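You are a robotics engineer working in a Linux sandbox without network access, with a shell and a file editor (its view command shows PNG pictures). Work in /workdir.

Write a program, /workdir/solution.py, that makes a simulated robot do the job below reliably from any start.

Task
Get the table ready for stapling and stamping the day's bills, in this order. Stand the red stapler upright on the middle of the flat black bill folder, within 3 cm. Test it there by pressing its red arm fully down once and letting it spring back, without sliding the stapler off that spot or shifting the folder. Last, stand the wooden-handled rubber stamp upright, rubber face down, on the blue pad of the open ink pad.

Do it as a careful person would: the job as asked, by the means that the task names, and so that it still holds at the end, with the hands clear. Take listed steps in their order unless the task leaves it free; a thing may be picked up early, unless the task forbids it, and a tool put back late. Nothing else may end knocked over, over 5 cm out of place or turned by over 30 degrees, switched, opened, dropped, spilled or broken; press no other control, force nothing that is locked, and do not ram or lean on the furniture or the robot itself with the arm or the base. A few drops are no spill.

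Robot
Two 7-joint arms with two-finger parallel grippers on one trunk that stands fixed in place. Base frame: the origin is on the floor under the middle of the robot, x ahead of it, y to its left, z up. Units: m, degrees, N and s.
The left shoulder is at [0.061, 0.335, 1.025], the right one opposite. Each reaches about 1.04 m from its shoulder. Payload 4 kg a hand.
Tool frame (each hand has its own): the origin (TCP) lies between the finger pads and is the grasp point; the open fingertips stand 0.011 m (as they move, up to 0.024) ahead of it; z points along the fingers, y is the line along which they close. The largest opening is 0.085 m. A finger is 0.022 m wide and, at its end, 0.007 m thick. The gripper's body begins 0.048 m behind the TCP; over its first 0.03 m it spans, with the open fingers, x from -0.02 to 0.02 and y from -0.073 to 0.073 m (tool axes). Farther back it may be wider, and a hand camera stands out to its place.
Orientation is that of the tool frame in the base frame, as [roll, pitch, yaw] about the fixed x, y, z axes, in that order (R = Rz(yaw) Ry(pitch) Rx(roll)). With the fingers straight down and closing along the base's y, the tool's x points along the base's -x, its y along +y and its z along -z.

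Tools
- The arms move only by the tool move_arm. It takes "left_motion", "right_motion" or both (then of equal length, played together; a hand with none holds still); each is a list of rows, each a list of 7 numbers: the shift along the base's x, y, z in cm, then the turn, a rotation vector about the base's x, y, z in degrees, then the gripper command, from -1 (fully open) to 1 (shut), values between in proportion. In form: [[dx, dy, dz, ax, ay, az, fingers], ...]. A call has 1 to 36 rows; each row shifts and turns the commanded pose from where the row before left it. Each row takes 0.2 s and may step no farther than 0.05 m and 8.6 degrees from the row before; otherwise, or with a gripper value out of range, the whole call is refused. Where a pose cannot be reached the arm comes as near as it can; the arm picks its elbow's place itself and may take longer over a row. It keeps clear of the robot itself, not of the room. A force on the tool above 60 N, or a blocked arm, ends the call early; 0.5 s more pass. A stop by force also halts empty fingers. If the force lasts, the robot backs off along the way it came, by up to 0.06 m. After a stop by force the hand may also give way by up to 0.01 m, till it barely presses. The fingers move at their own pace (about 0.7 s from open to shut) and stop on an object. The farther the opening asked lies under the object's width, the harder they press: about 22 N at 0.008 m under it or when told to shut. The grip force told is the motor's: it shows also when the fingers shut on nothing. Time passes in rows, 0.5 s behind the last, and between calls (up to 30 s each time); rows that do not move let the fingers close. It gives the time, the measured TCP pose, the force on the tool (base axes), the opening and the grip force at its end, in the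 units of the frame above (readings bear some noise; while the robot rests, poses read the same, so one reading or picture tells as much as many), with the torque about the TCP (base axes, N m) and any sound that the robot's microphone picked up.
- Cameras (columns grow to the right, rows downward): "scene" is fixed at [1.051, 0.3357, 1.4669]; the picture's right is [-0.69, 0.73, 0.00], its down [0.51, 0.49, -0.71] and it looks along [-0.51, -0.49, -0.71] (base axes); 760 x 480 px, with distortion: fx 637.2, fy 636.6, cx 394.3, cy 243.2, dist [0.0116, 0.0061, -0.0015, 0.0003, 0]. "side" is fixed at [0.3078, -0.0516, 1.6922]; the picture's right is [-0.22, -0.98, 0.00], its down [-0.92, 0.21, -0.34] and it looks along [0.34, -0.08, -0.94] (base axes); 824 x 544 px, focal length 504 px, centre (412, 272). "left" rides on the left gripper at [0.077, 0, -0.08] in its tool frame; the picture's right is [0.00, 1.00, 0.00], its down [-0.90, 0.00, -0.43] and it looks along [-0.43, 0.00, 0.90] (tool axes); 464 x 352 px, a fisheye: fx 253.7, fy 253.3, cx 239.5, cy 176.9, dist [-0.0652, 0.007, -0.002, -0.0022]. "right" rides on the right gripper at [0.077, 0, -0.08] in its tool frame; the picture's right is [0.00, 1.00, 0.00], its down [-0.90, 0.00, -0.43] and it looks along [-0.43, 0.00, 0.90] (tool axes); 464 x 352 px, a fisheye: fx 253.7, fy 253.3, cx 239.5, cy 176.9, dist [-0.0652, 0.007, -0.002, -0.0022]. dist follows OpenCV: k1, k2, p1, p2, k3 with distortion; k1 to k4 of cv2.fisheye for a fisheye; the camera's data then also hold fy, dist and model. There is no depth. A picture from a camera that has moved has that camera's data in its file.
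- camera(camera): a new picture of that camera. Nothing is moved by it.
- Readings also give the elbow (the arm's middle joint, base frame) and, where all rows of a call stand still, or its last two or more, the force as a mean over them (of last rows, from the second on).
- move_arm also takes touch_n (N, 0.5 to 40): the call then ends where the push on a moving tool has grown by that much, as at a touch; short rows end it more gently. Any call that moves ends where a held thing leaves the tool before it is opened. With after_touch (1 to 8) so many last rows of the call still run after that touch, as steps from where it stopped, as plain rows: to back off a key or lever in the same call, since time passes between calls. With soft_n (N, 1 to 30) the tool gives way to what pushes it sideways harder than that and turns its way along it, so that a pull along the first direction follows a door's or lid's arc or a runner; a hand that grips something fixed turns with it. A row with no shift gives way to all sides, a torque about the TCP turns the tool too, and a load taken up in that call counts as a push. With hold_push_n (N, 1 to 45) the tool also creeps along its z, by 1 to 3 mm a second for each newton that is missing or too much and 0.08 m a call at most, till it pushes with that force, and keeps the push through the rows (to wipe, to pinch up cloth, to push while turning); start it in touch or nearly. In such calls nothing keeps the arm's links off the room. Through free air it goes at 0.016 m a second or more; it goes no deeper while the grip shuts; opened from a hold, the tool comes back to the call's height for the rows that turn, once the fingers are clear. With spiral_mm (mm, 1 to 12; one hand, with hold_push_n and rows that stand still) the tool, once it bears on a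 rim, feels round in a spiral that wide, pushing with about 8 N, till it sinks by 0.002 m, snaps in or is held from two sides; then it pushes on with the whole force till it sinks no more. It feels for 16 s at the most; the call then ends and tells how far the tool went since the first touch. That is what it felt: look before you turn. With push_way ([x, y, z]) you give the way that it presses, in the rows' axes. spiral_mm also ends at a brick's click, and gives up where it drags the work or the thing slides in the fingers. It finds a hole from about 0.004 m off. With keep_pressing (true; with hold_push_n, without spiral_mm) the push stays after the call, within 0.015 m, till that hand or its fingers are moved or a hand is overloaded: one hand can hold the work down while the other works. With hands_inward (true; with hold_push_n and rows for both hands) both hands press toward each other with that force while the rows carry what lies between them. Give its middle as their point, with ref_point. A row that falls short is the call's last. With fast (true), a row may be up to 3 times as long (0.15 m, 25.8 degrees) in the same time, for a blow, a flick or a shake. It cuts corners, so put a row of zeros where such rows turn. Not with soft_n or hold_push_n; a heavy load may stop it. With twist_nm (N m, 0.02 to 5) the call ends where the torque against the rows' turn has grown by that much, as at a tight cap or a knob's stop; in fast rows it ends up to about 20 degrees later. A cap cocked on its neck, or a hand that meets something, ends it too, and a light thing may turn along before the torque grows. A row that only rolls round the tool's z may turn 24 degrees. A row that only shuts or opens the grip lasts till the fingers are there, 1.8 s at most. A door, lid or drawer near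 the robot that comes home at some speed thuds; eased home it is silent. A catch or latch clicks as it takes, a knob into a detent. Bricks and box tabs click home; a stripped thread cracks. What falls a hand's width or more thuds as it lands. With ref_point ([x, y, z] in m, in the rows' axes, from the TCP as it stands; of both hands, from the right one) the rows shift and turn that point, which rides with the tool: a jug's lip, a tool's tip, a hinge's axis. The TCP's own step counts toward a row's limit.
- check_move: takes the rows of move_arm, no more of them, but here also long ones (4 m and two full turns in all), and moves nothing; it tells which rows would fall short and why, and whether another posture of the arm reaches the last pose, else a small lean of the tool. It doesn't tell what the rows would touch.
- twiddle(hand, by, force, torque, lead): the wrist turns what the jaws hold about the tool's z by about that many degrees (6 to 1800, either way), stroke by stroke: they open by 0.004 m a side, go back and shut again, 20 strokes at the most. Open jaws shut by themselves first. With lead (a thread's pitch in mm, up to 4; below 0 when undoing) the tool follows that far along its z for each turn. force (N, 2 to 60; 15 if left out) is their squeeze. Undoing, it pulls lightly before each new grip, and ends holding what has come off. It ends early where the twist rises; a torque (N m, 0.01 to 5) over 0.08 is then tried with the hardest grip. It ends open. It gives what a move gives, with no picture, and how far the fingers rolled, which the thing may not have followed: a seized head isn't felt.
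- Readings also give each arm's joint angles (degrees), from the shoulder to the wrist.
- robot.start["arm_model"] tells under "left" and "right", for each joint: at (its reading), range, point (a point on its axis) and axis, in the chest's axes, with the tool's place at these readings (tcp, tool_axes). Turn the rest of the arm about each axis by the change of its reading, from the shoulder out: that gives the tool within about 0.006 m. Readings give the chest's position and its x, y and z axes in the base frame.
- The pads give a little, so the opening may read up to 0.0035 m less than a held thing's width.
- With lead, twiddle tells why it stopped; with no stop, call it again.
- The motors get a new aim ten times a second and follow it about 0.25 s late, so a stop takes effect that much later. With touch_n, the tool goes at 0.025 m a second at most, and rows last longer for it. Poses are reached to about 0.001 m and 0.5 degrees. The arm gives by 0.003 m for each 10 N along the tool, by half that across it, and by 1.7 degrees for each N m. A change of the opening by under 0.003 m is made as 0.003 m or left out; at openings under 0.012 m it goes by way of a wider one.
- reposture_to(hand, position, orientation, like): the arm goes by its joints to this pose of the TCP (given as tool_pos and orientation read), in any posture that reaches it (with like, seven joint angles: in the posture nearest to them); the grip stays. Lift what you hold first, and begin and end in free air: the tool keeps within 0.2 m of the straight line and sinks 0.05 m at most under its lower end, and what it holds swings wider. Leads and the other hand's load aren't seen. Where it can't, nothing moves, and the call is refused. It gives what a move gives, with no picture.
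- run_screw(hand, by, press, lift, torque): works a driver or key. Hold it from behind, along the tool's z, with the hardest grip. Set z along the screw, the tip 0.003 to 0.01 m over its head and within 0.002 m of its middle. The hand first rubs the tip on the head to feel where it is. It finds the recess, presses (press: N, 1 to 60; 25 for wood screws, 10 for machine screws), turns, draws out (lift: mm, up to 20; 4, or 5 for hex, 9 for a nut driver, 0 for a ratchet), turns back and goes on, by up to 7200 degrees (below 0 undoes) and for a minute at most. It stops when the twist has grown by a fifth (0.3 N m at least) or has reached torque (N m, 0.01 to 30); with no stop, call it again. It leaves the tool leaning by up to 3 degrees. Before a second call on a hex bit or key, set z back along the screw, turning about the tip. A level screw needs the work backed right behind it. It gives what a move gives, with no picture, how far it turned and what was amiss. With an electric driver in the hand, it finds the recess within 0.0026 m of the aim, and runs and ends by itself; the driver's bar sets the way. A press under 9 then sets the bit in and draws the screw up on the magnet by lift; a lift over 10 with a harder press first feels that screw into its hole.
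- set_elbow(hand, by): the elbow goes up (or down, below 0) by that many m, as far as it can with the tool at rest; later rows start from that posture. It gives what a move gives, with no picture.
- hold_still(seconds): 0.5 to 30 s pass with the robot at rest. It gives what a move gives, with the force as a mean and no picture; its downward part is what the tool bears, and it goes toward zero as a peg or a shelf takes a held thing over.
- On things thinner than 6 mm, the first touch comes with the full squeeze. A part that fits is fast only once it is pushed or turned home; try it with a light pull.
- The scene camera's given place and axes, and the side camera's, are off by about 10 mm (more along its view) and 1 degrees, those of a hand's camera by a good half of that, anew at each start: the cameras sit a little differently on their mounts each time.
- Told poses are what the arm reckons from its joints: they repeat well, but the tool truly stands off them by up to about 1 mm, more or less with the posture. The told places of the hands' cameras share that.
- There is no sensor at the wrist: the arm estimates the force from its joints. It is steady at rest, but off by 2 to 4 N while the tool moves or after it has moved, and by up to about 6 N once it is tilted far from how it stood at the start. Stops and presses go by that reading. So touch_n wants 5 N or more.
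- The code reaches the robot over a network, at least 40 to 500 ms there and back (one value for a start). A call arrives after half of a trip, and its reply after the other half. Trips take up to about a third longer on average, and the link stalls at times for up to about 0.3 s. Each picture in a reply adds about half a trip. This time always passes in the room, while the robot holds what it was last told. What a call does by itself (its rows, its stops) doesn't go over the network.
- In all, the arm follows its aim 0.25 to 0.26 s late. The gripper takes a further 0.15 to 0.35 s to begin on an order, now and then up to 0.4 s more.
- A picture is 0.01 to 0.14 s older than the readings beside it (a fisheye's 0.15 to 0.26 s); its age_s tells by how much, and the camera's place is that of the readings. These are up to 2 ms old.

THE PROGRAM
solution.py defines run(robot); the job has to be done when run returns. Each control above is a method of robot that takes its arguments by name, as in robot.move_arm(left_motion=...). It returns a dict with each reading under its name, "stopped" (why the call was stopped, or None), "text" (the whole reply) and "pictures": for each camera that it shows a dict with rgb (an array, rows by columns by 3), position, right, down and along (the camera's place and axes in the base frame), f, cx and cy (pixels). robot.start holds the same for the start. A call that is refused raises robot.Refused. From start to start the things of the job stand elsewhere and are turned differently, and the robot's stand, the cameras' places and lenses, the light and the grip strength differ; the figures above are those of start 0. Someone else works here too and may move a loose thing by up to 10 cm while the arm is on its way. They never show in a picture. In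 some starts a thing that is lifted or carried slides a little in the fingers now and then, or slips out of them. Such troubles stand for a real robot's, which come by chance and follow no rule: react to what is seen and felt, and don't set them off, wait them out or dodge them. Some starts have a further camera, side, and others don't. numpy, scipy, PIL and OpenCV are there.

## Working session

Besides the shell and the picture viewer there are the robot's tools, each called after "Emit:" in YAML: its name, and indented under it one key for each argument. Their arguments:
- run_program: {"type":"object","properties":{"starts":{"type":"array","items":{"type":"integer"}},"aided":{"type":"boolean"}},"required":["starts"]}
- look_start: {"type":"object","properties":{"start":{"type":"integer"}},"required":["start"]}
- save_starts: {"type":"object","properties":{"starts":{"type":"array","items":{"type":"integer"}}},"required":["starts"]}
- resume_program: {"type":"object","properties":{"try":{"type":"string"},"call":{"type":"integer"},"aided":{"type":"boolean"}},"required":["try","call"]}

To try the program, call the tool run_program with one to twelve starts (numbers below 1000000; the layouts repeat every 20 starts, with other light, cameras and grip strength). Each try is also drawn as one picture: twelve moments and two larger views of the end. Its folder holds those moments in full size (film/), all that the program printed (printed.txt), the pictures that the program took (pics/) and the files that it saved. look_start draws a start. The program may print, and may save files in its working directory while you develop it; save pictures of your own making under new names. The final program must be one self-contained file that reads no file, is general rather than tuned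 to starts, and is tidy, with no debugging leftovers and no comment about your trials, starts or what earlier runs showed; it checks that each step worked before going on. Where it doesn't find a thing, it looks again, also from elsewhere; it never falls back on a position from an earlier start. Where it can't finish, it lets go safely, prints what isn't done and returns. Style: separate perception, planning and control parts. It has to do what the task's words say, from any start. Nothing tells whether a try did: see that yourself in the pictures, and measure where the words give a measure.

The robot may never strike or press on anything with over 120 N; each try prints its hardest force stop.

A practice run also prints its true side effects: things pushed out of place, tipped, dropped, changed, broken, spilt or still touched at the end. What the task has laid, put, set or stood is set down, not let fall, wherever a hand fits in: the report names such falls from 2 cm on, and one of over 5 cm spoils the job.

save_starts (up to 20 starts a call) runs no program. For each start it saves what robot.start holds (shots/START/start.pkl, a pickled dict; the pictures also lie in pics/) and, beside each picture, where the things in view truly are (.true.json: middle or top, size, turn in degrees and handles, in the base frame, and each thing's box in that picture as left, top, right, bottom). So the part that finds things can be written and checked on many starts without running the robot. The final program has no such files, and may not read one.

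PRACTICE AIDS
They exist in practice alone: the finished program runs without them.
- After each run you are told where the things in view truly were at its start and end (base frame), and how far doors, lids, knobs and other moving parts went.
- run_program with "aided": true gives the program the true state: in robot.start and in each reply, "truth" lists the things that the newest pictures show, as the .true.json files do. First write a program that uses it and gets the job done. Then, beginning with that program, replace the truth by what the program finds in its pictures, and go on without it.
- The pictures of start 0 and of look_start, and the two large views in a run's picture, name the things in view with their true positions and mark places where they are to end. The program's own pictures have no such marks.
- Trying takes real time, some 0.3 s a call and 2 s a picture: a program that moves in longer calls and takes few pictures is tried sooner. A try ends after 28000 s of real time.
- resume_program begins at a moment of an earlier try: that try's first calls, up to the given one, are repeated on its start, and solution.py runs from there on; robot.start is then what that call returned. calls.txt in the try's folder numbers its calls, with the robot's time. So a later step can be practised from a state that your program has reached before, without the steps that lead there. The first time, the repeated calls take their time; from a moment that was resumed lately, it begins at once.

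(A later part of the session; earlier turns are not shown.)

```bash
cd /workdir; cat > tab.py <<'E'
import pickle,json,glob,sys
for i in range(20):
    s=pickle.load(open(f'shots/{i}/start.pkl','rb'))
    th={}
    for f in glob.glob(f'shots/{i}/pics/*.true.json'):
        for t in json.load(open(f))['things']:
            n=t['name']+('_top' if 'top' in t else '')
            th[n]=t
    print('==',i,list(s['pictures']),'L',s['left_tool_pos'],s['left_orientation'],'R',s['right_tool_pos'],s['right_orientation'],s['chest position'], 'scene',s['pictures']['scene']['position'])
    for n,t in th.items():
        print('   ',n,{k:v for k,v in t.items() if k not in('name','box','tilt','moves')})
E
python3 tab.py
```

```text
== 0 ['scene', 'right', 'left', 'side'] L [0.4359, 0.1468, 1.0607] [-180.0, 0.0, -179.9] R [0.5437, -0.2959, 0.9906] [-179.9, 0.1, -179.9] [0.0, 0.0002, 1.0247] scene [1.051  0.3357 1.4669]
    stapler {'centre': [0.731, -0.01, 0.766], 'size': [0.15, 0.038, 0.032], 'yaw': -90.0, 'foot_top_z': [0.75, 0.782]}
    bill folder {'centre': [0.506, -0.1, 0.756], 'size': [0.16, 0.24, 0.012], 'yaw': -176.0, 'foot_top_z': [0.75, 0.762]}
    stapler arm {'centre': [0.731, -0.011, 0.791], 'handles': [[0.731, 0.03, 0.806]], 'axis': [-1.0, 0.0, 0.0], 'pivot': [0.731, -0.069, 0.774], 'now': -0.0, 'shut_open': [0.0, 9.0]}
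    rubber stamp {'centre': [0.746, -0.123, 0.789], 'size': [0.062, 0.032, 0.078], 'yaw': -171.0, 'foot_top_z': [0.75, 0.828], 'handles': [[0.746, -0.123, 0.811]]}
    ink pad_top {'top': [0.903, -0.137, 0.764], 'size': [0.096, 0.058], 'yaw': 93.0}
    napkin dispenser {'centre': [0.656, -0.285, 0.817], 'size': [0.095, 0.1, 0.135], 'yaw': 166.0, 'foot_top_z': [0.75, 0.885]}
    small potted tree {'centre': [0.696, -0.405, 0.892], 'size': [0.13, 0.13, 0.285], 'yaw': -180.0, 'foot_top_z': [0.75, 1.035]}
    ink pad {'centre': [0.867, -0.139, 0.758], 'size': [0.11, 0.144, 0.016], 'yaw': 93.0, 'foot_top_z': [0.75, 0.766]}
== 1 ['scene', 'right', 'left', 'side'] L [0.4885, 0.238, 1.0415] [-180.0, -0.1, -180.0] R [0.5019, -0.2092, 1.0491] [179.9, 0.1, 179.9] [-0.0, 0.0001, 1.0246] scene [ 1.1683 -0.0706  1.4648]
    stapler {'centre': [0.684, 0.093, 0.766], 'size': [0.15, 0.038, 0.032], 'yaw': -45.0, 'foot_top_z': [0.75, 0.782]}
    bill folder {'centre': [0.589, -0.129, 0.756], 'size': [0.16, 0.24, 0.012], 'yaw': -131.0, 'foot_top_z': [0.75, 0.762]}
    stapler arm {'centre': [0.685, 0.092, 0.791], 'handles': [[0.656, 0.122, 0.806]], 'axis': [-0.71, -0.71, 0.0], 'pivot': [0.726, 0.052, 0.774], 'now': -0.0, 'shut_open': [0.0, 9.0]}
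    rubber stamp {'centre': [0.704, -0.022, 0.789], 'size': [0.062, 0.032, 0.078], 'yaw': -92.0, 'foot_top_z': [0.75, 0.828], 'handles': [[0.704, -0.022, 0.811]]}
    ink pad_top {'top': [0.892, 0.053, 0.764], 'size': [0.096, 0.058], 'yaw': 144.0}
    napkin dispenser {'centre': [0.826, -0.154, 0.817], 'size': [0.095, 0.1, 0.135], 'yaw': -149.0, 'foot_top_z': [0.75, 0.885]}
== 2 ['scene', 'right', 'left', 'side'] L [0.518, 0.163, 1.0198] [-179.9, 0.0, 179.9] R [0.4744, -0.2653, 1.0157] [179.9, 0.0, 179.9] [-0.0, -0.0001, 1.0248] scene [ 1.0743 -0.1644  1.4456]
    stapler {'centre': [0.626, 0.04, 0.766], 'size': [0.15, 0.038, 0.032], 'yaw': -90.0, 'foot_top_z': [0.75, 0.782]}
    bill folder {'centre': [0.401, -0.05, 0.756], 'size': [0.16, 0.24, 0.012], 'yaw': -176.0, 'foot_top_z': [0.75, 0.762]}
    stapler arm {'centre': [0.626, 0.038, 0.791], 'handles': [[0.626, 0.08, 0.806]], 'axis': [-1.0, 0.0, 0.0], 'pivot': [0.626, -0.019, 0.774], 'now': -0.0, 'shut_open': [0.0, 9.0]}
    rubber stamp {'centre': [0.747, -0.015, 0.789], 'size': [0.062, 0.032, 0.078], 'yaw': 117.0, 'foot_top_z': [0.75, 0.828], 'handles': [[0.747, -0.015, 0.811]]}
    ink pad_top {'top': [0.746, -0.114, 0.764], 'size': [0.096, 0.058], 'yaw': 180.0}
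    small potted tree {'centre': [0.591, -0.355, 0.892], 'size': [0.13, 0.13, 0.285], 'yaw': 180.0, 'foot_top_z': [0.75, 1.035]}
    napkin dispenser {'centre': [0.551, -0.235, 0.817], 'size': [0.095, 0.1, 0.135], 'yaw': 166.0, 'foot_top_z': [0.75, 0.885]}
    ink pad {'centre': [0.746, -0.15, 0.758], 'size': [0.11, 0.144, 0.016], 'yaw': 180.0, 'foot_top_z': [0.75, 0.766]}
== 3 ['scene', 'right', 'left', 'side'] L [0.4354, 0.1482, 1.0592] [179.9, 0.1, 179.9] R [0.4771, -0.2604, 1.0467] [180.0, 0.0, 179.9] [-0.0, -0.0, 1.0249] scene [ 0.9157 -0.0073  1.557 ]
    stapler {'centre': [0.55, 0.004, 0.766], 'size': [0.15, 0.038, 0.032], 'yaw': -90.0, 'foot_top_z': [0.75, 0.782]}
    bill folder {'centre': [0.378, -0.112, 0.756], 'size': [0.16, 0.24, 0.012], 'yaw': 91.0, 'foot_top_z': [0.75, 0.762]}
    stapler arm {'centre': [0.55, 0.002, 0.791], 'handles': [[0.55, 0.044, 0.806]], 'axis': [-1.0, 0.0, 0.0], 'pivot': [0.55, -0.055, 0.774], 'now': -0.0, 'shut_open': [0.0, 9.0]}
    rubber stamp {'centre': [0.748, -0.083, 0.789], 'size': [0.062, 0.032, 0.078], 'yaw': -18.0, 'foot_top_z': [0.75, 0.828], 'handles': [[0.748, -0.083, 0.811]]}
    ink pad_top {'top': [0.652, -0.168, 0.764], 'size': [0.096, 0.058], 'yaw': -179.0}
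    small potted tree {'centre': [0.515, -0.391, 0.892], 'size': [0.13, 0.13, 0.285], 'yaw': 180.0, 'foot_top_z': [0.75, 1.035]}
    napkin dispenser {'centre': [0.475, -0.271, 0.817], 'size': [0.095, 0.1, 0.135], 'yaw': 166.0, 'foot_top_z': [0.75, 0.885]}
    ink pad {'centre': [0.653, -0.204, 0.758], 'size': [0.11, 0.144, 0.016], 'yaw': -179.0, 'foot_top_z': [0.75, 0.766]}
== 4 ['scene', 'right', 'left', 'side'] L [0.5015, 0.21, 1.0431] [-179.9, 0.1, 180.0] R [0.4243, -0.1775, 1.0664] [179.9, 0.1, -180.0] [0.0, 0.0001, 1.0248] scene [0.9695 0.1033 1.4866]
    stapler {'centre': [0.574, 0.04, 0.766], 'size': [0.15, 0.038, 0.032], 'yaw': -90.0, 'foot_top_z': [0.75, 0.782]}
    bill folder {'centre': [0.349, -0.05, 0.756], 'size': [0.16, 0.24, 0.012], 'yaw': -176.0, 'foot_top_z': [0.75, 0.762]}
    stapler arm {'centre': [0.574, 0.039, 0.791], 'handles': [[0.574, 0.08, 0.806]], 'axis': [-1.0, 0.0, 0.0], 'pivot': [0.574, -0.019, 0.774], 'now': -0.0, 'shut_open': [0.0, 9.0]}
    rubber stamp {'centre': [0.678, -0.023, 0.789], 'size': [0.062, 0.032, 0.078], 'yaw': -155.0, 'foot_top_z': [0.75, 0.828], 'handles': [[0.678, -0.023, 0.811]]}
    ink pad_top {'top': [0.652, -0.132, 0.764], 'size': [0.096, 0.058], 'yaw': -166.0}
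    napkin dispenser {'centre': [0.499, -0.235, 0.817], 'size': [0.095, 0.1, 0.135], 'yaw': 166.0, 'foot_top_z': [0.75, 0.885]}
    small potted tree {'centre': [0.539, -0.355, 0.892], 'size': [0.13, 0.13, 0.285], 'yaw': -180.0, 'foot_top_z': [0.75, 1.035]}
    ink pad {'centre': [0.661, -0.167, 0.758], 'size': [0.11, 0.144, 0.016], 'yaw': -166.0, 'foot_top_z': [0.75, 0.766]}
== 5 ['scene', 'right', 'left', 'side'] L [0.506, 0.1971, 1.045] [180.0, 0.0, -180.0] R [0.4804, -0.2544, 1.0659] [-180.0, 0.1, 179.9] [0.0002, -0.0, 1.0247] scene [ 1.4012 -0.2833  1.5439]
    stapler {'centre': [0.6, 0.042, 0.766], 'size': [0.15, 0.038, 0.032], 'yaw': -90.0, 'foot_top_z': [0.75, 0.782]}
    bill folder {'centre': [0.375, -0.048, 0.756], 'size': [0.16, 0.24, 0.012], 'yaw': -176.0, 'foot_top_z': [0.75, 0.762]}
    stapler arm {'centre': [0.6, 0.04, 0.791], 'handles': [[0.6, 0.082, 0.806]], 'axis': [-1.0, 0.0, 0.0], 'pivot': [0.6, -0.017, 0.774], 'now': -0.0, 'shut_open': [0.0, 9.0]}
    rubber stamp {'centre': [0.581, -0.099, 0.789], 'size': [0.062, 0.032, 0.078], 'yaw': 82.0, 'foot_top_z': [0.75, 0.828], 'handles': [[0.581, -0.099, 0.811]]}
    ink pad_top {'top': [0.734, -0.023, 0.764], 'size': [0.096, 0.058], 'yaw': 178.0}
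    small potted tree {'centre': [0.565, -0.353, 0.892], 'size': [0.13, 0.13, 0.285], 'yaw': 180.0, 'foot_top_z': [0.75, 1.035]}
    napkin dispenser {'centre': [0.525, -0.233, 0.817], 'size': [0.095, 0.1, 0.135], 'yaw': 166.0, 'foot_top_z': [0.75, 0.885]}
    ink pad {'centre': [0.733, -0.059, 0.758], 'size': [0.11, 0.144, 0.016], 'yaw': 178.0, 'foot_top_z': [0.75, 0.766]}
== 6 ['scene', 'right', 'left', 'side'] L [0.4901, 0.2356, 1.0513] [-179.9, 0.2, 179.9] R [0.4266, -0.1716, 1.0712] [-179.9, 0.1, 179.9] [-0.0001, 0.0, 1.0248] scene [ 1.1086 -0.1024  1.5499]
    stapler {'centre': [0.67, 0.09, 0.766], 'size': [0.15, 0.038, 0.032], 'yaw': -45.0, 'foot_top_z': [0.75, 0.782]}
    bill folder {'centre': [0.596, -0.201, 0.756], 'size': [0.16, 0.24, 0.012], 'yaw': 50.0, 'foot_top_z': [0.75, 0.762]}
    stapler arm {'centre': [0.671, 0.089, 0.791], 'handles': [[0.641, 0.118, 0.806]], 'axis': [-0.71, -0.71, 0.0], 'pivot': [0.711, 0.048, 0.774], 'now': -0.0, 'shut_open': [0.0, 9.0]}
    rubber stamp {'centre': [0.655, -0.008, 0.789], 'size': [0.062, 0.032, 0.078], 'yaw': -85.0, 'foot_top_z': [0.75, 0.828], 'handles': [[0.655, -0.008, 0.811]]}
    ink pad_top {'top': [0.863, 0.066, 0.764], 'size': [0.096, 0.058], 'yaw': -135.0}
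== 7 ['scene', 'right', 'left', 'side'] L [0.4387, 0.1368, 1.0601] [180.0, 0.0, -180.0] R [0.4117, -0.2038, 1.0977] [-180.0, -0.2, 179.8] [0.0, 0.0, 1.0246] scene [ 0.7326 -0.5833  1.4042]
    stapler {'centre': [0.55, 0.053, 0.766], 'size': [0.15, 0.038, 0.032], 'yaw': -90.0, 'foot_top_z': [0.75, 0.782]}
    bill folder {'centre': [0.325, -0.037, 0.756], 'size': [0.16, 0.24, 0.012], 'yaw': -176.0, 'foot_top_z': [0.75, 0.762]}
    stapler arm {'centre': [0.55, 0.051, 0.791], 'handles': [[0.55, 0.093, 0.806]], 'axis': [-1.0, 0.0, 0.0], 'pivot': [0.55, -0.006, 0.774], 'now': -0.0, 'shut_open': [0.0, 9.0]}
    rubber stamp {'centre': [0.467, -0.032, 0.789], 'size': [0.062, 0.032, 0.078], 'yaw': 107.0, 'foot_top_z': [0.75, 0.828], 'handles': [[0.467, -0.032, 0.811]]}
    ink pad_top {'top': [0.624, -0.2, 0.764], 'size': [0.096, 0.058], 'yaw': 2.0}
    small potted tree {'centre': [0.515, -0.342, 0.892], 'size': [0.13, 0.13, 0.285], 'yaw': 180.0, 'foot_top_z': [0.75, 1.035]}
    napkin dispenser {'centre': [0.475, -0.222, 0.817], 'size': [0.095, 0.1, 0.135], 'yaw': 166.0, 'foot_top_z': [0.75, 0.885]}
    ink pad {'centre': [0.623, -0.165, 0.758], 'size': [0.11, 0.144, 0.016], 'yaw': 2.0, 'foot_top_z': [0.75, 0.766]}
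== 8 ['scene', 'right', 'left', 'side'] L [0.4414, 0.1262, 1.0538] [-179.8, -0.2, 179.8] R [0.4731, -0.268, 1.0338] [-180.0, 0.1, 179.9] [0.0, -0.0001, 1.0248] scene [ 1.13   -0.0751  1.4022]
    stapler {'centre': [0.624, 0.04, 0.766], 'size': [0.15, 0.038, 0.032], 'yaw': -90.0, 'foot_top_z': [0.75, 0.782]}
    bill folder {'centre': [0.399, -0.05, 0.756], 'size': [0.16, 0.24, 0.012], 'yaw': -176.0, 'foot_top_z': [0.75, 0.762]}
    stapler arm {'centre': [0.624, 0.038, 0.791], 'handles': [[0.624, 0.08, 0.806]], 'axis': [-1.0, 0.0, 0.0], 'pivot': [0.624, -0.019, 0.774], 'now': -0.0, 'shut_open': [0.0, 9.0]}
    rubber stamp {'centre': [0.789, -0.017, 0.789], 'size': [0.062, 0.032, 0.078], 'yaw': -156.0, 'foot_top_z': [0.75, 0.828], 'handles': [[0.789, -0.017, 0.811]]}
    ink pad_top {'top': [0.691, -0.211, 0.764], 'size': [0.096, 0.058], 'yaw': 2.0}
    small potted tree {'centre': [0.589, -0.355, 0.892], 'size': [0.13, 0.13, 0.285], 'yaw': 180.0, 'foot_top_z': [0.75, 1.035]}
    napkin dispenser {'centre': [0.549, -0.235, 0.817], 'size': [0.095, 0.1, 0.135], 'yaw': 166.0, 'foot_top_z': [0.75, 0.885]}
    ink pad {'centre': [0.69, -0.175, 0.758], 'size': [0.11, 0.144, 0.016], 'yaw': 2.0, 'foot_top_z': [0.75, 0.766]}
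== 9 ['scene', 'right', 'left', 'side'] L [0.5425, 0.0339, 1.073] [-180.0, 0.0, 180.0] R [0.4493, -0.3049, 1.0883] [179.9, 0.0, -180.0] [0.0001, 0.0002, 1.0246] scene [ 0.9299 -0.3079  1.5803]
    stapler {'centre': [0.55, -0.063, 0.766], 'size': [0.15, 0.038, 0.032], 'yaw': -90.0, 'foot_top_z': [0.75, 0.782]}
    bill folder {'centre': [0.306, -0.223, 0.756], 'size': [0.16, 0.24, 0.012], 'yaw': 173.0, 'foot_top_z': [0.75, 0.762]}
    stapler arm {'centre': [0.55, -0.065, 0.791], 'handles': [[0.55, -0.023, 0.806]], 'axis': [-1.0, 0.0, 0.0], 'pivot': [0.55, -0.122, 0.774], 'now': -0.0, 'shut_open': [0.0, 9.0]}
    rubber stamp {'centre': [0.549, -0.189, 0.789], 'size': [0.062, 0.032, 0.078], 'yaw': 71.0, 'foot_top_z': [0.75, 0.828], 'handles': [[0.549, -0.189, 0.811]]}
    ink pad_top {'top': [0.747, -0.187, 0.764], 'size': [0.096, 0.058], 'yaw': 73.0}
    small potted tree {'centre': [0.515, -0.458, 0.892], 'size': [0.13, 0.13, 0.285], 'yaw': 180.0, 'foot_top_z': [0.75, 1.035]}
    napkin dispenser {'centre': [0.475, -0.338, 0.817], 'size': [0.095, 0.1, 0.135], 'yaw': 166.0, 'foot_top_z': [0.75, 0.885]}
    ink pad {'centre': [0.712, -0.176, 0.758], 'size': [0.11, 0.144, 0.016], 'yaw': 73.0, 'foot_top_z': [0.75, 0.766]}
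== 10 ['scene', 'right', 'left', 'side'] L [0.5119, 0.1822, 1.0169] [-180.0, 0.1, 180.0] R [0.5101, -0.1879, 1.0409] [-180.0, 0.0, 179.9] [0.0, -0.0001, 1.0246] scene [ 0.9299 -0.1631  1.5479]
    stapler {'centre': [0.594, 0.04, 0.766], 'size': [0.15, 0.038, 0.032], 'yaw': -90.0, 'foot_top_z': [0.75, 0.782]}
    bill folder {'centre': [0.369, -0.05, 0.756], 'size': [0.16, 0.24, 0.012], 'yaw': -176.0, 'foot_top_z': [0.75, 0.762]}
    stapler arm {'centre': [0.594, 0.038, 0.791], 'handles': [[0.594, 0.08, 0.806]], 'axis': [-1.0, 0.0, 0.0], 'pivot': [0.594, -0.019, 0.774], 'now': -0.0, 'shut_open': [0.0, 9.0]}
    rubber stamp {'centre': [0.766, -0.023, 0.789], 'size': [0.062, 0.032, 0.078], 'yaw': -36.0, 'foot_top_z': [0.75, 0.828], 'handles': [[0.766, -0.023, 0.811]]}
    ink pad_top {'top': [0.714, -0.114, 0.764], 'size': [0.096, 0.058], 'yaw': 180.0}
    napkin dispenser {'centre': [0.519, -0.235, 0.817], 'size': [0.095, 0.1, 0.135], 'yaw': 166.0, 'foot_top_z': [0.75, 0.885]}
    small potted tree {'centre': [0.559, -0.355, 0.892], 'size': [0.13, 0.13, 0.285], 'yaw': 180.0, 'foot_top_z': [0.75, 1.035]}
    ink pad {'centre': [0.714, -0.15, 0.758], 'size': [0.11, 0.144, 0.016], 'yaw': 180.0, 'foot_top_z': [0.75, 0.766]}
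== 11 ['scene', 'right', 'left', 'side'] L [0.4408, 0.1306, 1.0929] [-180.0, -0.1, -180.0] R [0.405, -0.2183, 1.0894] [179.9, 0.1, -179.9] [-0.0002, -0.0001, 1.0247] scene [ 1.0004 -0.2837  1.4919]
    stapler {'centre': [0.65, 0.029, 0.766], 'size': [0.15, 0.038, 0.032], 'yaw': -90.0, 'foot_top_z': [0.75, 0.782]}
    bill folder {'centre': [0.425, -0.061, 0.756], 'size': [0.16, 0.24, 0.012], 'yaw': -176.0, 'foot_top_z': [0.75, 0.762]}
    stapler arm {'centre': [0.65, 0.027, 0.791], 'handles': [[0.65, 0.069, 0.806]], 'axis': [-1.0, 0.0, 0.0], 'pivot': [0.65, -0.03, 0.774], 'now': -0.0, 'shut_open': [0.0, 9.0]}
    rubber stamp {'centre': [0.579, -0.033, 0.789], 'size': [0.062, 0.032, 0.078], 'yaw': 34.0, 'foot_top_z': [0.75, 0.828], 'handles': [[0.579, -0.033, 0.811]]}
    ink pad_top {'top': [0.77, -0.138, 0.764], 'size': [0.096, 0.058], 'yaw': 82.0}
    napkin dispenser {'centre': [0.575, -0.246, 0.817], 'size': [0.095, 0.1, 0.135], 'yaw': 166.0, 'foot_top_z': [0.75, 0.885]}
    small potted tree {'centre': [0.615, -0.366, 0.892], 'size': [0.13, 0.13, 0.285], 'yaw': 180.0, 'foot_top_z': [0.75, 1.035]}
== 12 ['scene', 'right', 'left', 'side'] L [0.5182, 0.1634, 1.0039] [180.0, -0.1, 180.0] R [0.4646, -0.2821, 1.0599] [-180.0, 0.1, 179.9] [0.0001, -0.0, 1.0249] scene [ 1.0111 -0.0147  1.5022]
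    stapler {'centre': [0.607, 0.04, 0.766], 'size': [0.15, 0.038, 0.032], 'yaw': -90.0, 'foot_top_z': [0.75, 0.782]}
    bill folder {'centre': [0.382, -0.05, 0.756], 'size': [0.16, 0.24, 0.012], 'yaw': -176.0, 'foot_top_z': [0.75, 0.762]}
    stapler arm {'centre': [0.607, 0.038, 0.791], 'handles': [[0.607, 0.08, 0.806]], 'axis': [-1.0, 0.0, 0.0], 'pivot': [0.607, -0.019, 0.774], 'now': -0.0, 'shut_open': [0.0, 9.0]}
    rubber stamp {'centre': [0.687, -0.033, 0.789], 'size': [0.062, 0.032, 0.078], 'yaw': -33.0, 'foot_top_z': [0.75, 0.828], 'handles': [[0.687, -0.033, 0.811]]}
    ink pad_top {'top': [0.726, -0.212, 0.764], 'size': [0.096, 0.058], 'yaw': 86.0}
    small potted tree {'centre': [0.572, -0.355, 0.892], 'size': [0.13, 0.13, 0.285], 'yaw': 180.0, 'foot_top_z': [0.75, 1.035]}
    napkin dispenser {'centre': [0.532, -0.235, 0.817], 'size': [0.095, 0.1, 0.135], 'yaw': 166.0, 'foot_top_z': [0.75, 0.885]}
    ink pad {'centre': [0.69, -0.209, 0.758], 'size': [0.11, 0.144, 0.016], 'yaw': 86.0, 'foot_top_z': [0.75, 0.766]}
== 13 ['scene', 'right', 'left', 'side'] L [0.4321, 0.1568, 1.0899] [180.0, 0.0, 179.9] R [0.4889, -0.2392, 1.0626] [179.9, 0.1, -179.6] [-0.0, -0.0001, 1.025] scene [ 0.9905 -0.3345  1.4369]
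    stapler {'centre': [0.6, 0.066, 0.766], 'size': [0.15, 0.038, 0.032], 'yaw': -90.0, 'foot_top_z': [0.75, 0.782]}
    bill folder {'centre': [0.375, -0.024, 0.756], 'size': [0.16, 0.24, 0.012], 'yaw': -176.0, 'foot_top_z': [0.75, 0.762]}
    stapler arm {'centre': [0.6, 0.064, 0.791], 'handles': [[0.6, 0.106, 0.806]], 'axis': [-1.0, 0.0, 0.0], 'pivot': [0.6, 0.007, 0.774], 'now': -0.0, 'shut_open': [0.0, 9.0]}
    rubber stamp {'centre': [0.614, -0.074, 0.789], 'size': [0.062, 0.032, 0.078], 'yaw': -147.0, 'foot_top_z': [0.75, 0.828], 'handles': [[0.614, -0.074, 0.811]]}
    ink pad_top {'top': [0.72, -0.088, 0.764], 'size': [0.096, 0.058], 'yaw': 180.0}
    small potted tree {'centre': [0.565, -0.329, 0.892], 'size': [0.13, 0.13, 0.285], 'yaw': 180.0, 'foot_top_z': [0.75, 1.035]}
    napkin dispenser {'centre': [0.525, -0.209, 0.817], 'size': [0.095, 0.1, 0.135], 'yaw': 166.0, 'foot_top_z': [0.75, 0.885]}
    ink pad {'centre': [0.72, -0.124, 0.758], 'size': [0.11, 0.144, 0.016], 'yaw': 180.0, 'foot_top_z': [0.75, 0.766]}
== 14 ['scene', 'right', 'left', 'side'] L [0.4678, 0.276, 1.0694] [-179.9, 0.0, 179.9] R [0.4874, -0.2409, 1.0293] [180.0, 0.2, -180.0] [-0.0002, -0.0, 1.0247] scene [ 0.8082 -0.4688  1.5407]
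    stapler {'centre': [0.794, 0.09, 0.766], 'size': [0.15, 0.038, 0.032], 'yaw': -90.0, 'foot_top_z': [0.75, 0.782]}
    bill folder {'centre': [0.569, 0.0, 0.756], 'size': [0.16, 0.24, 0.012], 'yaw': -176.0, 'foot_top_z': [0.75, 0.762]}
    stapler arm {'centre': [0.794, 0.088, 0.791], 'handles': [[0.794, 0.13, 0.806]], 'axis': [-1.0, 0.0, 0.0], 'pivot': [0.794, 0.031, 0.774], 'now': -0.0, 'shut_open': [0.0, 9.0]}
    rubber stamp {'centre': [0.863, 0.036, 0.789], 'size': [0.062, 0.032, 0.078], 'yaw': 179.0, 'foot_top_z': [0.75, 0.828], 'handles': [[0.863, 0.036, 0.811]]}
    ink pad_top {'top': [0.896, -0.088, 0.764], 'size': [0.096, 0.058], 'yaw': 166.0}
    small potted tree {'centre': [0.759, -0.305, 0.892], 'size': [0.13, 0.13, 0.285], 'yaw': 180.0, 'foot_top_z': [0.75, 1.035]}
    napkin dispenser {'centre': [0.719, -0.185, 0.817], 'size': [0.095, 0.1, 0.135], 'yaw': 166.0, 'foot_top_z': [0.75, 0.885]}
== 15 ['scene', 'right', 'left', 'side'] L [0.4787, 0.2582, 1.0694] [180.0, 0.1, 180.0] R [0.4955, -0.2238, 1.0151] [-180.0, 0.0, 179.9] [-0.0001, -0.0, 1.0245] scene [0.9902 0.2689 1.5073]
    stapler {'centre': [0.6, 0.067, 0.766], 'size': [0.15, 0.038, 0.032], 'yaw': -90.0, 'foot_top_z': [0.75, 0.782]}
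    bill folder {'centre': [0.375, -0.023, 0.756], 'size': [0.16, 0.24, 0.012], 'yaw': -176.0, 'foot_top_z': [0.75, 0.762]}
    stapler arm {'centre': [0.6, 0.065, 0.791], 'handles': [[0.6, 0.107, 0.806]], 'axis': [-1.0, 0.0, 0.0], 'pivot': [0.6, 0.008, 0.774], 'now': -0.0, 'shut_open': [0.0, 9.0]}
    rubber stamp {'centre': [0.824, -0.026, 0.789], 'size': [0.062, 0.032, 0.078], 'yaw': -90.0, 'foot_top_z': [0.75, 0.828], 'handles': [[0.824, -0.026, 0.811]]}
    ink pad_top {'top': [0.72, -0.087, 0.764], 'size': [0.096, 0.058], 'yaw': 180.0}
    small potted tree {'centre': [0.565, -0.328, 0.892], 'size': [0.13, 0.13, 0.285], 'yaw': 180.0, 'foot_top_z': [0.75, 1.035]}
    napkin dispenser {'centre': [0.525, -0.208, 0.817], 'size': [0.095, 0.1, 0.135], 'yaw': 166.0, 'foot_top_z': [0.75, 0.885]}
    ink pad {'centre': [0.72, -0.123, 0.758], 'size': [0.11, 0.144, 0.016], 'yaw': 180.0, 'foot_top_z': [0.75, 0.766]}
== 16 ['scene', 'right', 'left', 'side'] L [0.4995, 0.2138, 1.0476] [180.0, 0.0, 179.9] R [0.4869, -0.2414, 1.0353] [-180.0, 0.1, 179.9] [-0.0001, 0.0, 1.0247] scene [0.9367 0.3591 1.5212]
    stapler {'centre': [0.689, 0.04, 0.766], 'size': [0.15, 0.038, 0.032], 'yaw': -90.0, 'foot_top_z': [0.75, 0.782]}
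    bill folder {'centre': [0.464, -0.05, 0.756], 'size': [0.16, 0.24, 0.012], 'yaw': -176.0, 'foot_top_z': [0.75, 0.762]}
    stapler arm {'centre': [0.689, 0.038, 0.791], 'handles': [[0.689, 0.08, 0.806]], 'axis': [-1.0, 0.0, 0.0], 'pivot': [0.689, -0.019, 0.774], 'now': -0.0, 'shut_open': [0.0, 9.0]}
    rubber stamp {'centre': [0.808, -0.038, 0.789], 'size': [0.062, 0.032, 0.078], 'yaw': 174.0, 'foot_top_z': [0.75, 0.828], 'handles': [[0.808, -0.038, 0.811]]}
    ink pad_top {'top': [0.809, -0.114, 0.764], 'size': [0.096, 0.058], 'yaw': 180.0}
    napkin dispenser {'centre': [0.614, -0.235, 0.817], 'size': [0.095, 0.1, 0.135], 'yaw': 166.0, 'foot_top_z': [0.75, 0.885]}
    small potted tree {'centre': [0.654, -0.355, 0.892], 'size': [0.13, 0.13, 0.285], 'yaw': 180.0, 'foot_top_z': [0.75, 1.035]}
    ink pad {'centre': [0.809, -0.15, 0.758], 'size': [0.11, 0.144, 0.016], 'yaw': 180.0, 'foot_top_z': [0.75, 0.766]}
== 17 ['scene', 'right', 'left', 'side'] L [0.4225, 0.1822, 1.0792] [180.0, 0.0, -180.0] R [0.4891, -0.2371, 1.0612] [-180.0, 0.1, 179.9] [0.0, 0.0001, 1.0248] scene [0.9072 0.3487 1.417 ]
    stapler {'centre': [0.55, 0.038, 0.766], 'size': [0.15, 0.038, 0.032], 'yaw': -90.0, 'foot_top_z': [0.75, 0.782]}
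    bill folder {'centre': [0.325, -0.052, 0.756], 'size': [0.16, 0.24, 0.012], 'yaw': -176.0, 'foot_top_z': [0.75, 0.762]}
    stapler arm {'centre': [0.55, 0.036, 0.791], 'handles': [[0.55, 0.078, 0.806]], 'axis': [-1.0, 0.0, 0.0], 'pivot': [0.55, -0.021, 0.774], 'now': -0.0, 'shut_open': [0.0, 9.0]}
    rubber stamp {'centre': [0.657, -0.003, 0.789], 'size': [0.062, 0.032, 0.078], 'yaw': 4.0, 'foot_top_z': [0.75, 0.828], 'handles': [[0.657, -0.003, 0.811]]}
    ink pad_top {'top': [0.651, -0.157, 0.764], 'size': [0.096, 0.058], 'yaw': 153.0}
    small potted tree {'centre': [0.515, -0.357, 0.892], 'size': [0.13, 0.13, 0.285], 'yaw': 180.0, 'foot_top_z': [0.75, 1.035]}
    napkin dispenser {'centre': [0.475, -0.237, 0.817], 'size': [0.095, 0.1, 0.135], 'yaw': 166.0, 'foot_top_z': [0.75, 0.885]}
    ink pad {'centre': [0.635, -0.189, 0.758], 'size': [0.11, 0.144, 0.016], 'yaw': 153.0, 'foot_top_z': [0.75, 0.766]}
== 18 ['scene', 'right', 'left', 'side'] L [0.4442, 0.1178, 1.0402] [180.0, 0.0, 179.9] R [0.4641, -0.2827, 1.0796] [-180.0, 0.1, 179.9] [0.0, 0.0001, 1.0247] scene [ 0.7589 -0.7203  1.3411]
    stapler {'centre': [0.637, 0.04, 0.766], 'size': [0.15, 0.038, 0.032], 'yaw': -90.0, 'foot_top_z': [0.75, 0.782]}
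    bill folder {'centre': [0.412, -0.05, 0.756], 'size': [0.16, 0.24, 0.012], 'yaw': -176.0, 'foot_top_z': [0.75, 0.762]}
    stapler arm {'centre': [0.637, 0.038, 0.791], 'handles': [[0.637, 0.08, 0.806]], 'axis': [-1.0, 0.0, 0.0], 'pivot': [0.637, -0.019, 0.774], 'now': -0.0, 'shut_open': [0.0, 9.0]}
    rubber stamp {'centre': [0.635, -0.081, 0.789], 'size': [0.062, 0.032, 0.078], 'yaw': -135.0, 'foot_top_z': [0.75, 0.828], 'handles': [[0.635, -0.081, 0.811]]}
    ink pad_top {'top': [0.77, -0.117, 0.764], 'size': [0.096, 0.058], 'yaw': 2.0}
    small potted tree {'centre': [0.602, -0.355, 0.892], 'size': [0.13, 0.13, 0.285], 'yaw': 180.0, 'foot_top_z': [0.75, 1.035]}
    napkin dispenser {'centre': [0.562, -0.235, 0.817], 'size': [0.095, 0.1, 0.135], 'yaw': 166.0, 'foot_top_z': [0.75, 0.885]}
== 19 ['scene', 'right', 'left', 'side'] L [0.5323, 0.1099, 1.0002] [-179.9, 0.0, -180.0] R [0.4485, -0.3075, 1.0904] [-180.0, 0.1, 179.9] [-0.0001, 0.0001, 1.0249] scene [ 0.9045 -0.355   1.4773]
    stapler {'centre': [0.55, -0.016, 0.766], 'size': [0.15, 0.038, 0.032], 'yaw': -90.0, 'foot_top_z': [0.75, 0.782]}
    bill folder {'centre': [0.325, -0.106, 0.756], 'size': [0.16, 0.24, 0.012], 'yaw': -176.0, 'foot_top_z': [0.75, 0.762]}
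    stapler arm {'centre': [0.55, -0.018, 0.791], 'handles': [[0.55, 0.024, 0.806]], 'axis': [-1.0, 0.0, 0.0], 'pivot': [0.55, -0.075, 0.774], 'now': -0.0, 'shut_open': [0.0, 9.0]}
    rubber stamp {'centre': [0.638, -0.062, 0.789], 'size': [0.062, 0.032, 0.078], 'yaw': -158.0, 'foot_top_z': [0.75, 0.828], 'handles': [[0.638, -0.062, 0.811]]}
    ink pad_top {'top': [0.668, -0.209, 0.764], 'size': [0.096, 0.058], 'yaw': 92.0}
    small potted tree {'centre': [0.515, -0.411, 0.892], 'size': [0.13, 0.13, 0.285], 'yaw': 180.0, 'foot_top_z': [0.75, 1.035]}
    napkin dispenser {'centre': [0.475, -0.291, 0.817], 'size': [0.095, 0.1, 0.135], 'yaw': 166.0, 'foot_top_z': [0.75, 0.885]}
    ink pad {'centre': [0.632, -0.21, 0.758], 'size': [0.11, 0.144, 0.016], 'yaw': 92.0, 'foot_top_z': [0.75, 0.766]}
```

```bash
cd /workdir; mkdir -p my; python3 -c "
import pickle,numpy as np,cv2
for cam in ['scene','side']:
  for g in range(0,20,6):
    ims=[]
    for i in range(g,min(g+6,20)):
        s=pickle.load(open(f'shots/{i}/start.pkl','rb'))
        im=s['pictures'][cam]['rgb'][:,:,::-1].copy() if cam in s['pictures'] else np.zeros((480,760,3),np.uint8)
        im=cv2.resize(im,(760,480))
        cv2.putText(im,str(i),(10,30),0,1,(0,255,255),2)
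        ims.append(im)
    while len(ims)<6: ims.append(ims[0]*0)
    cv2.imwrite(f'my/{cam}_{g}.png',np.vstack([np.hstack(ims[k:k+2]) for k in (0,2,4)]))
"
```

```text
(no output)
```

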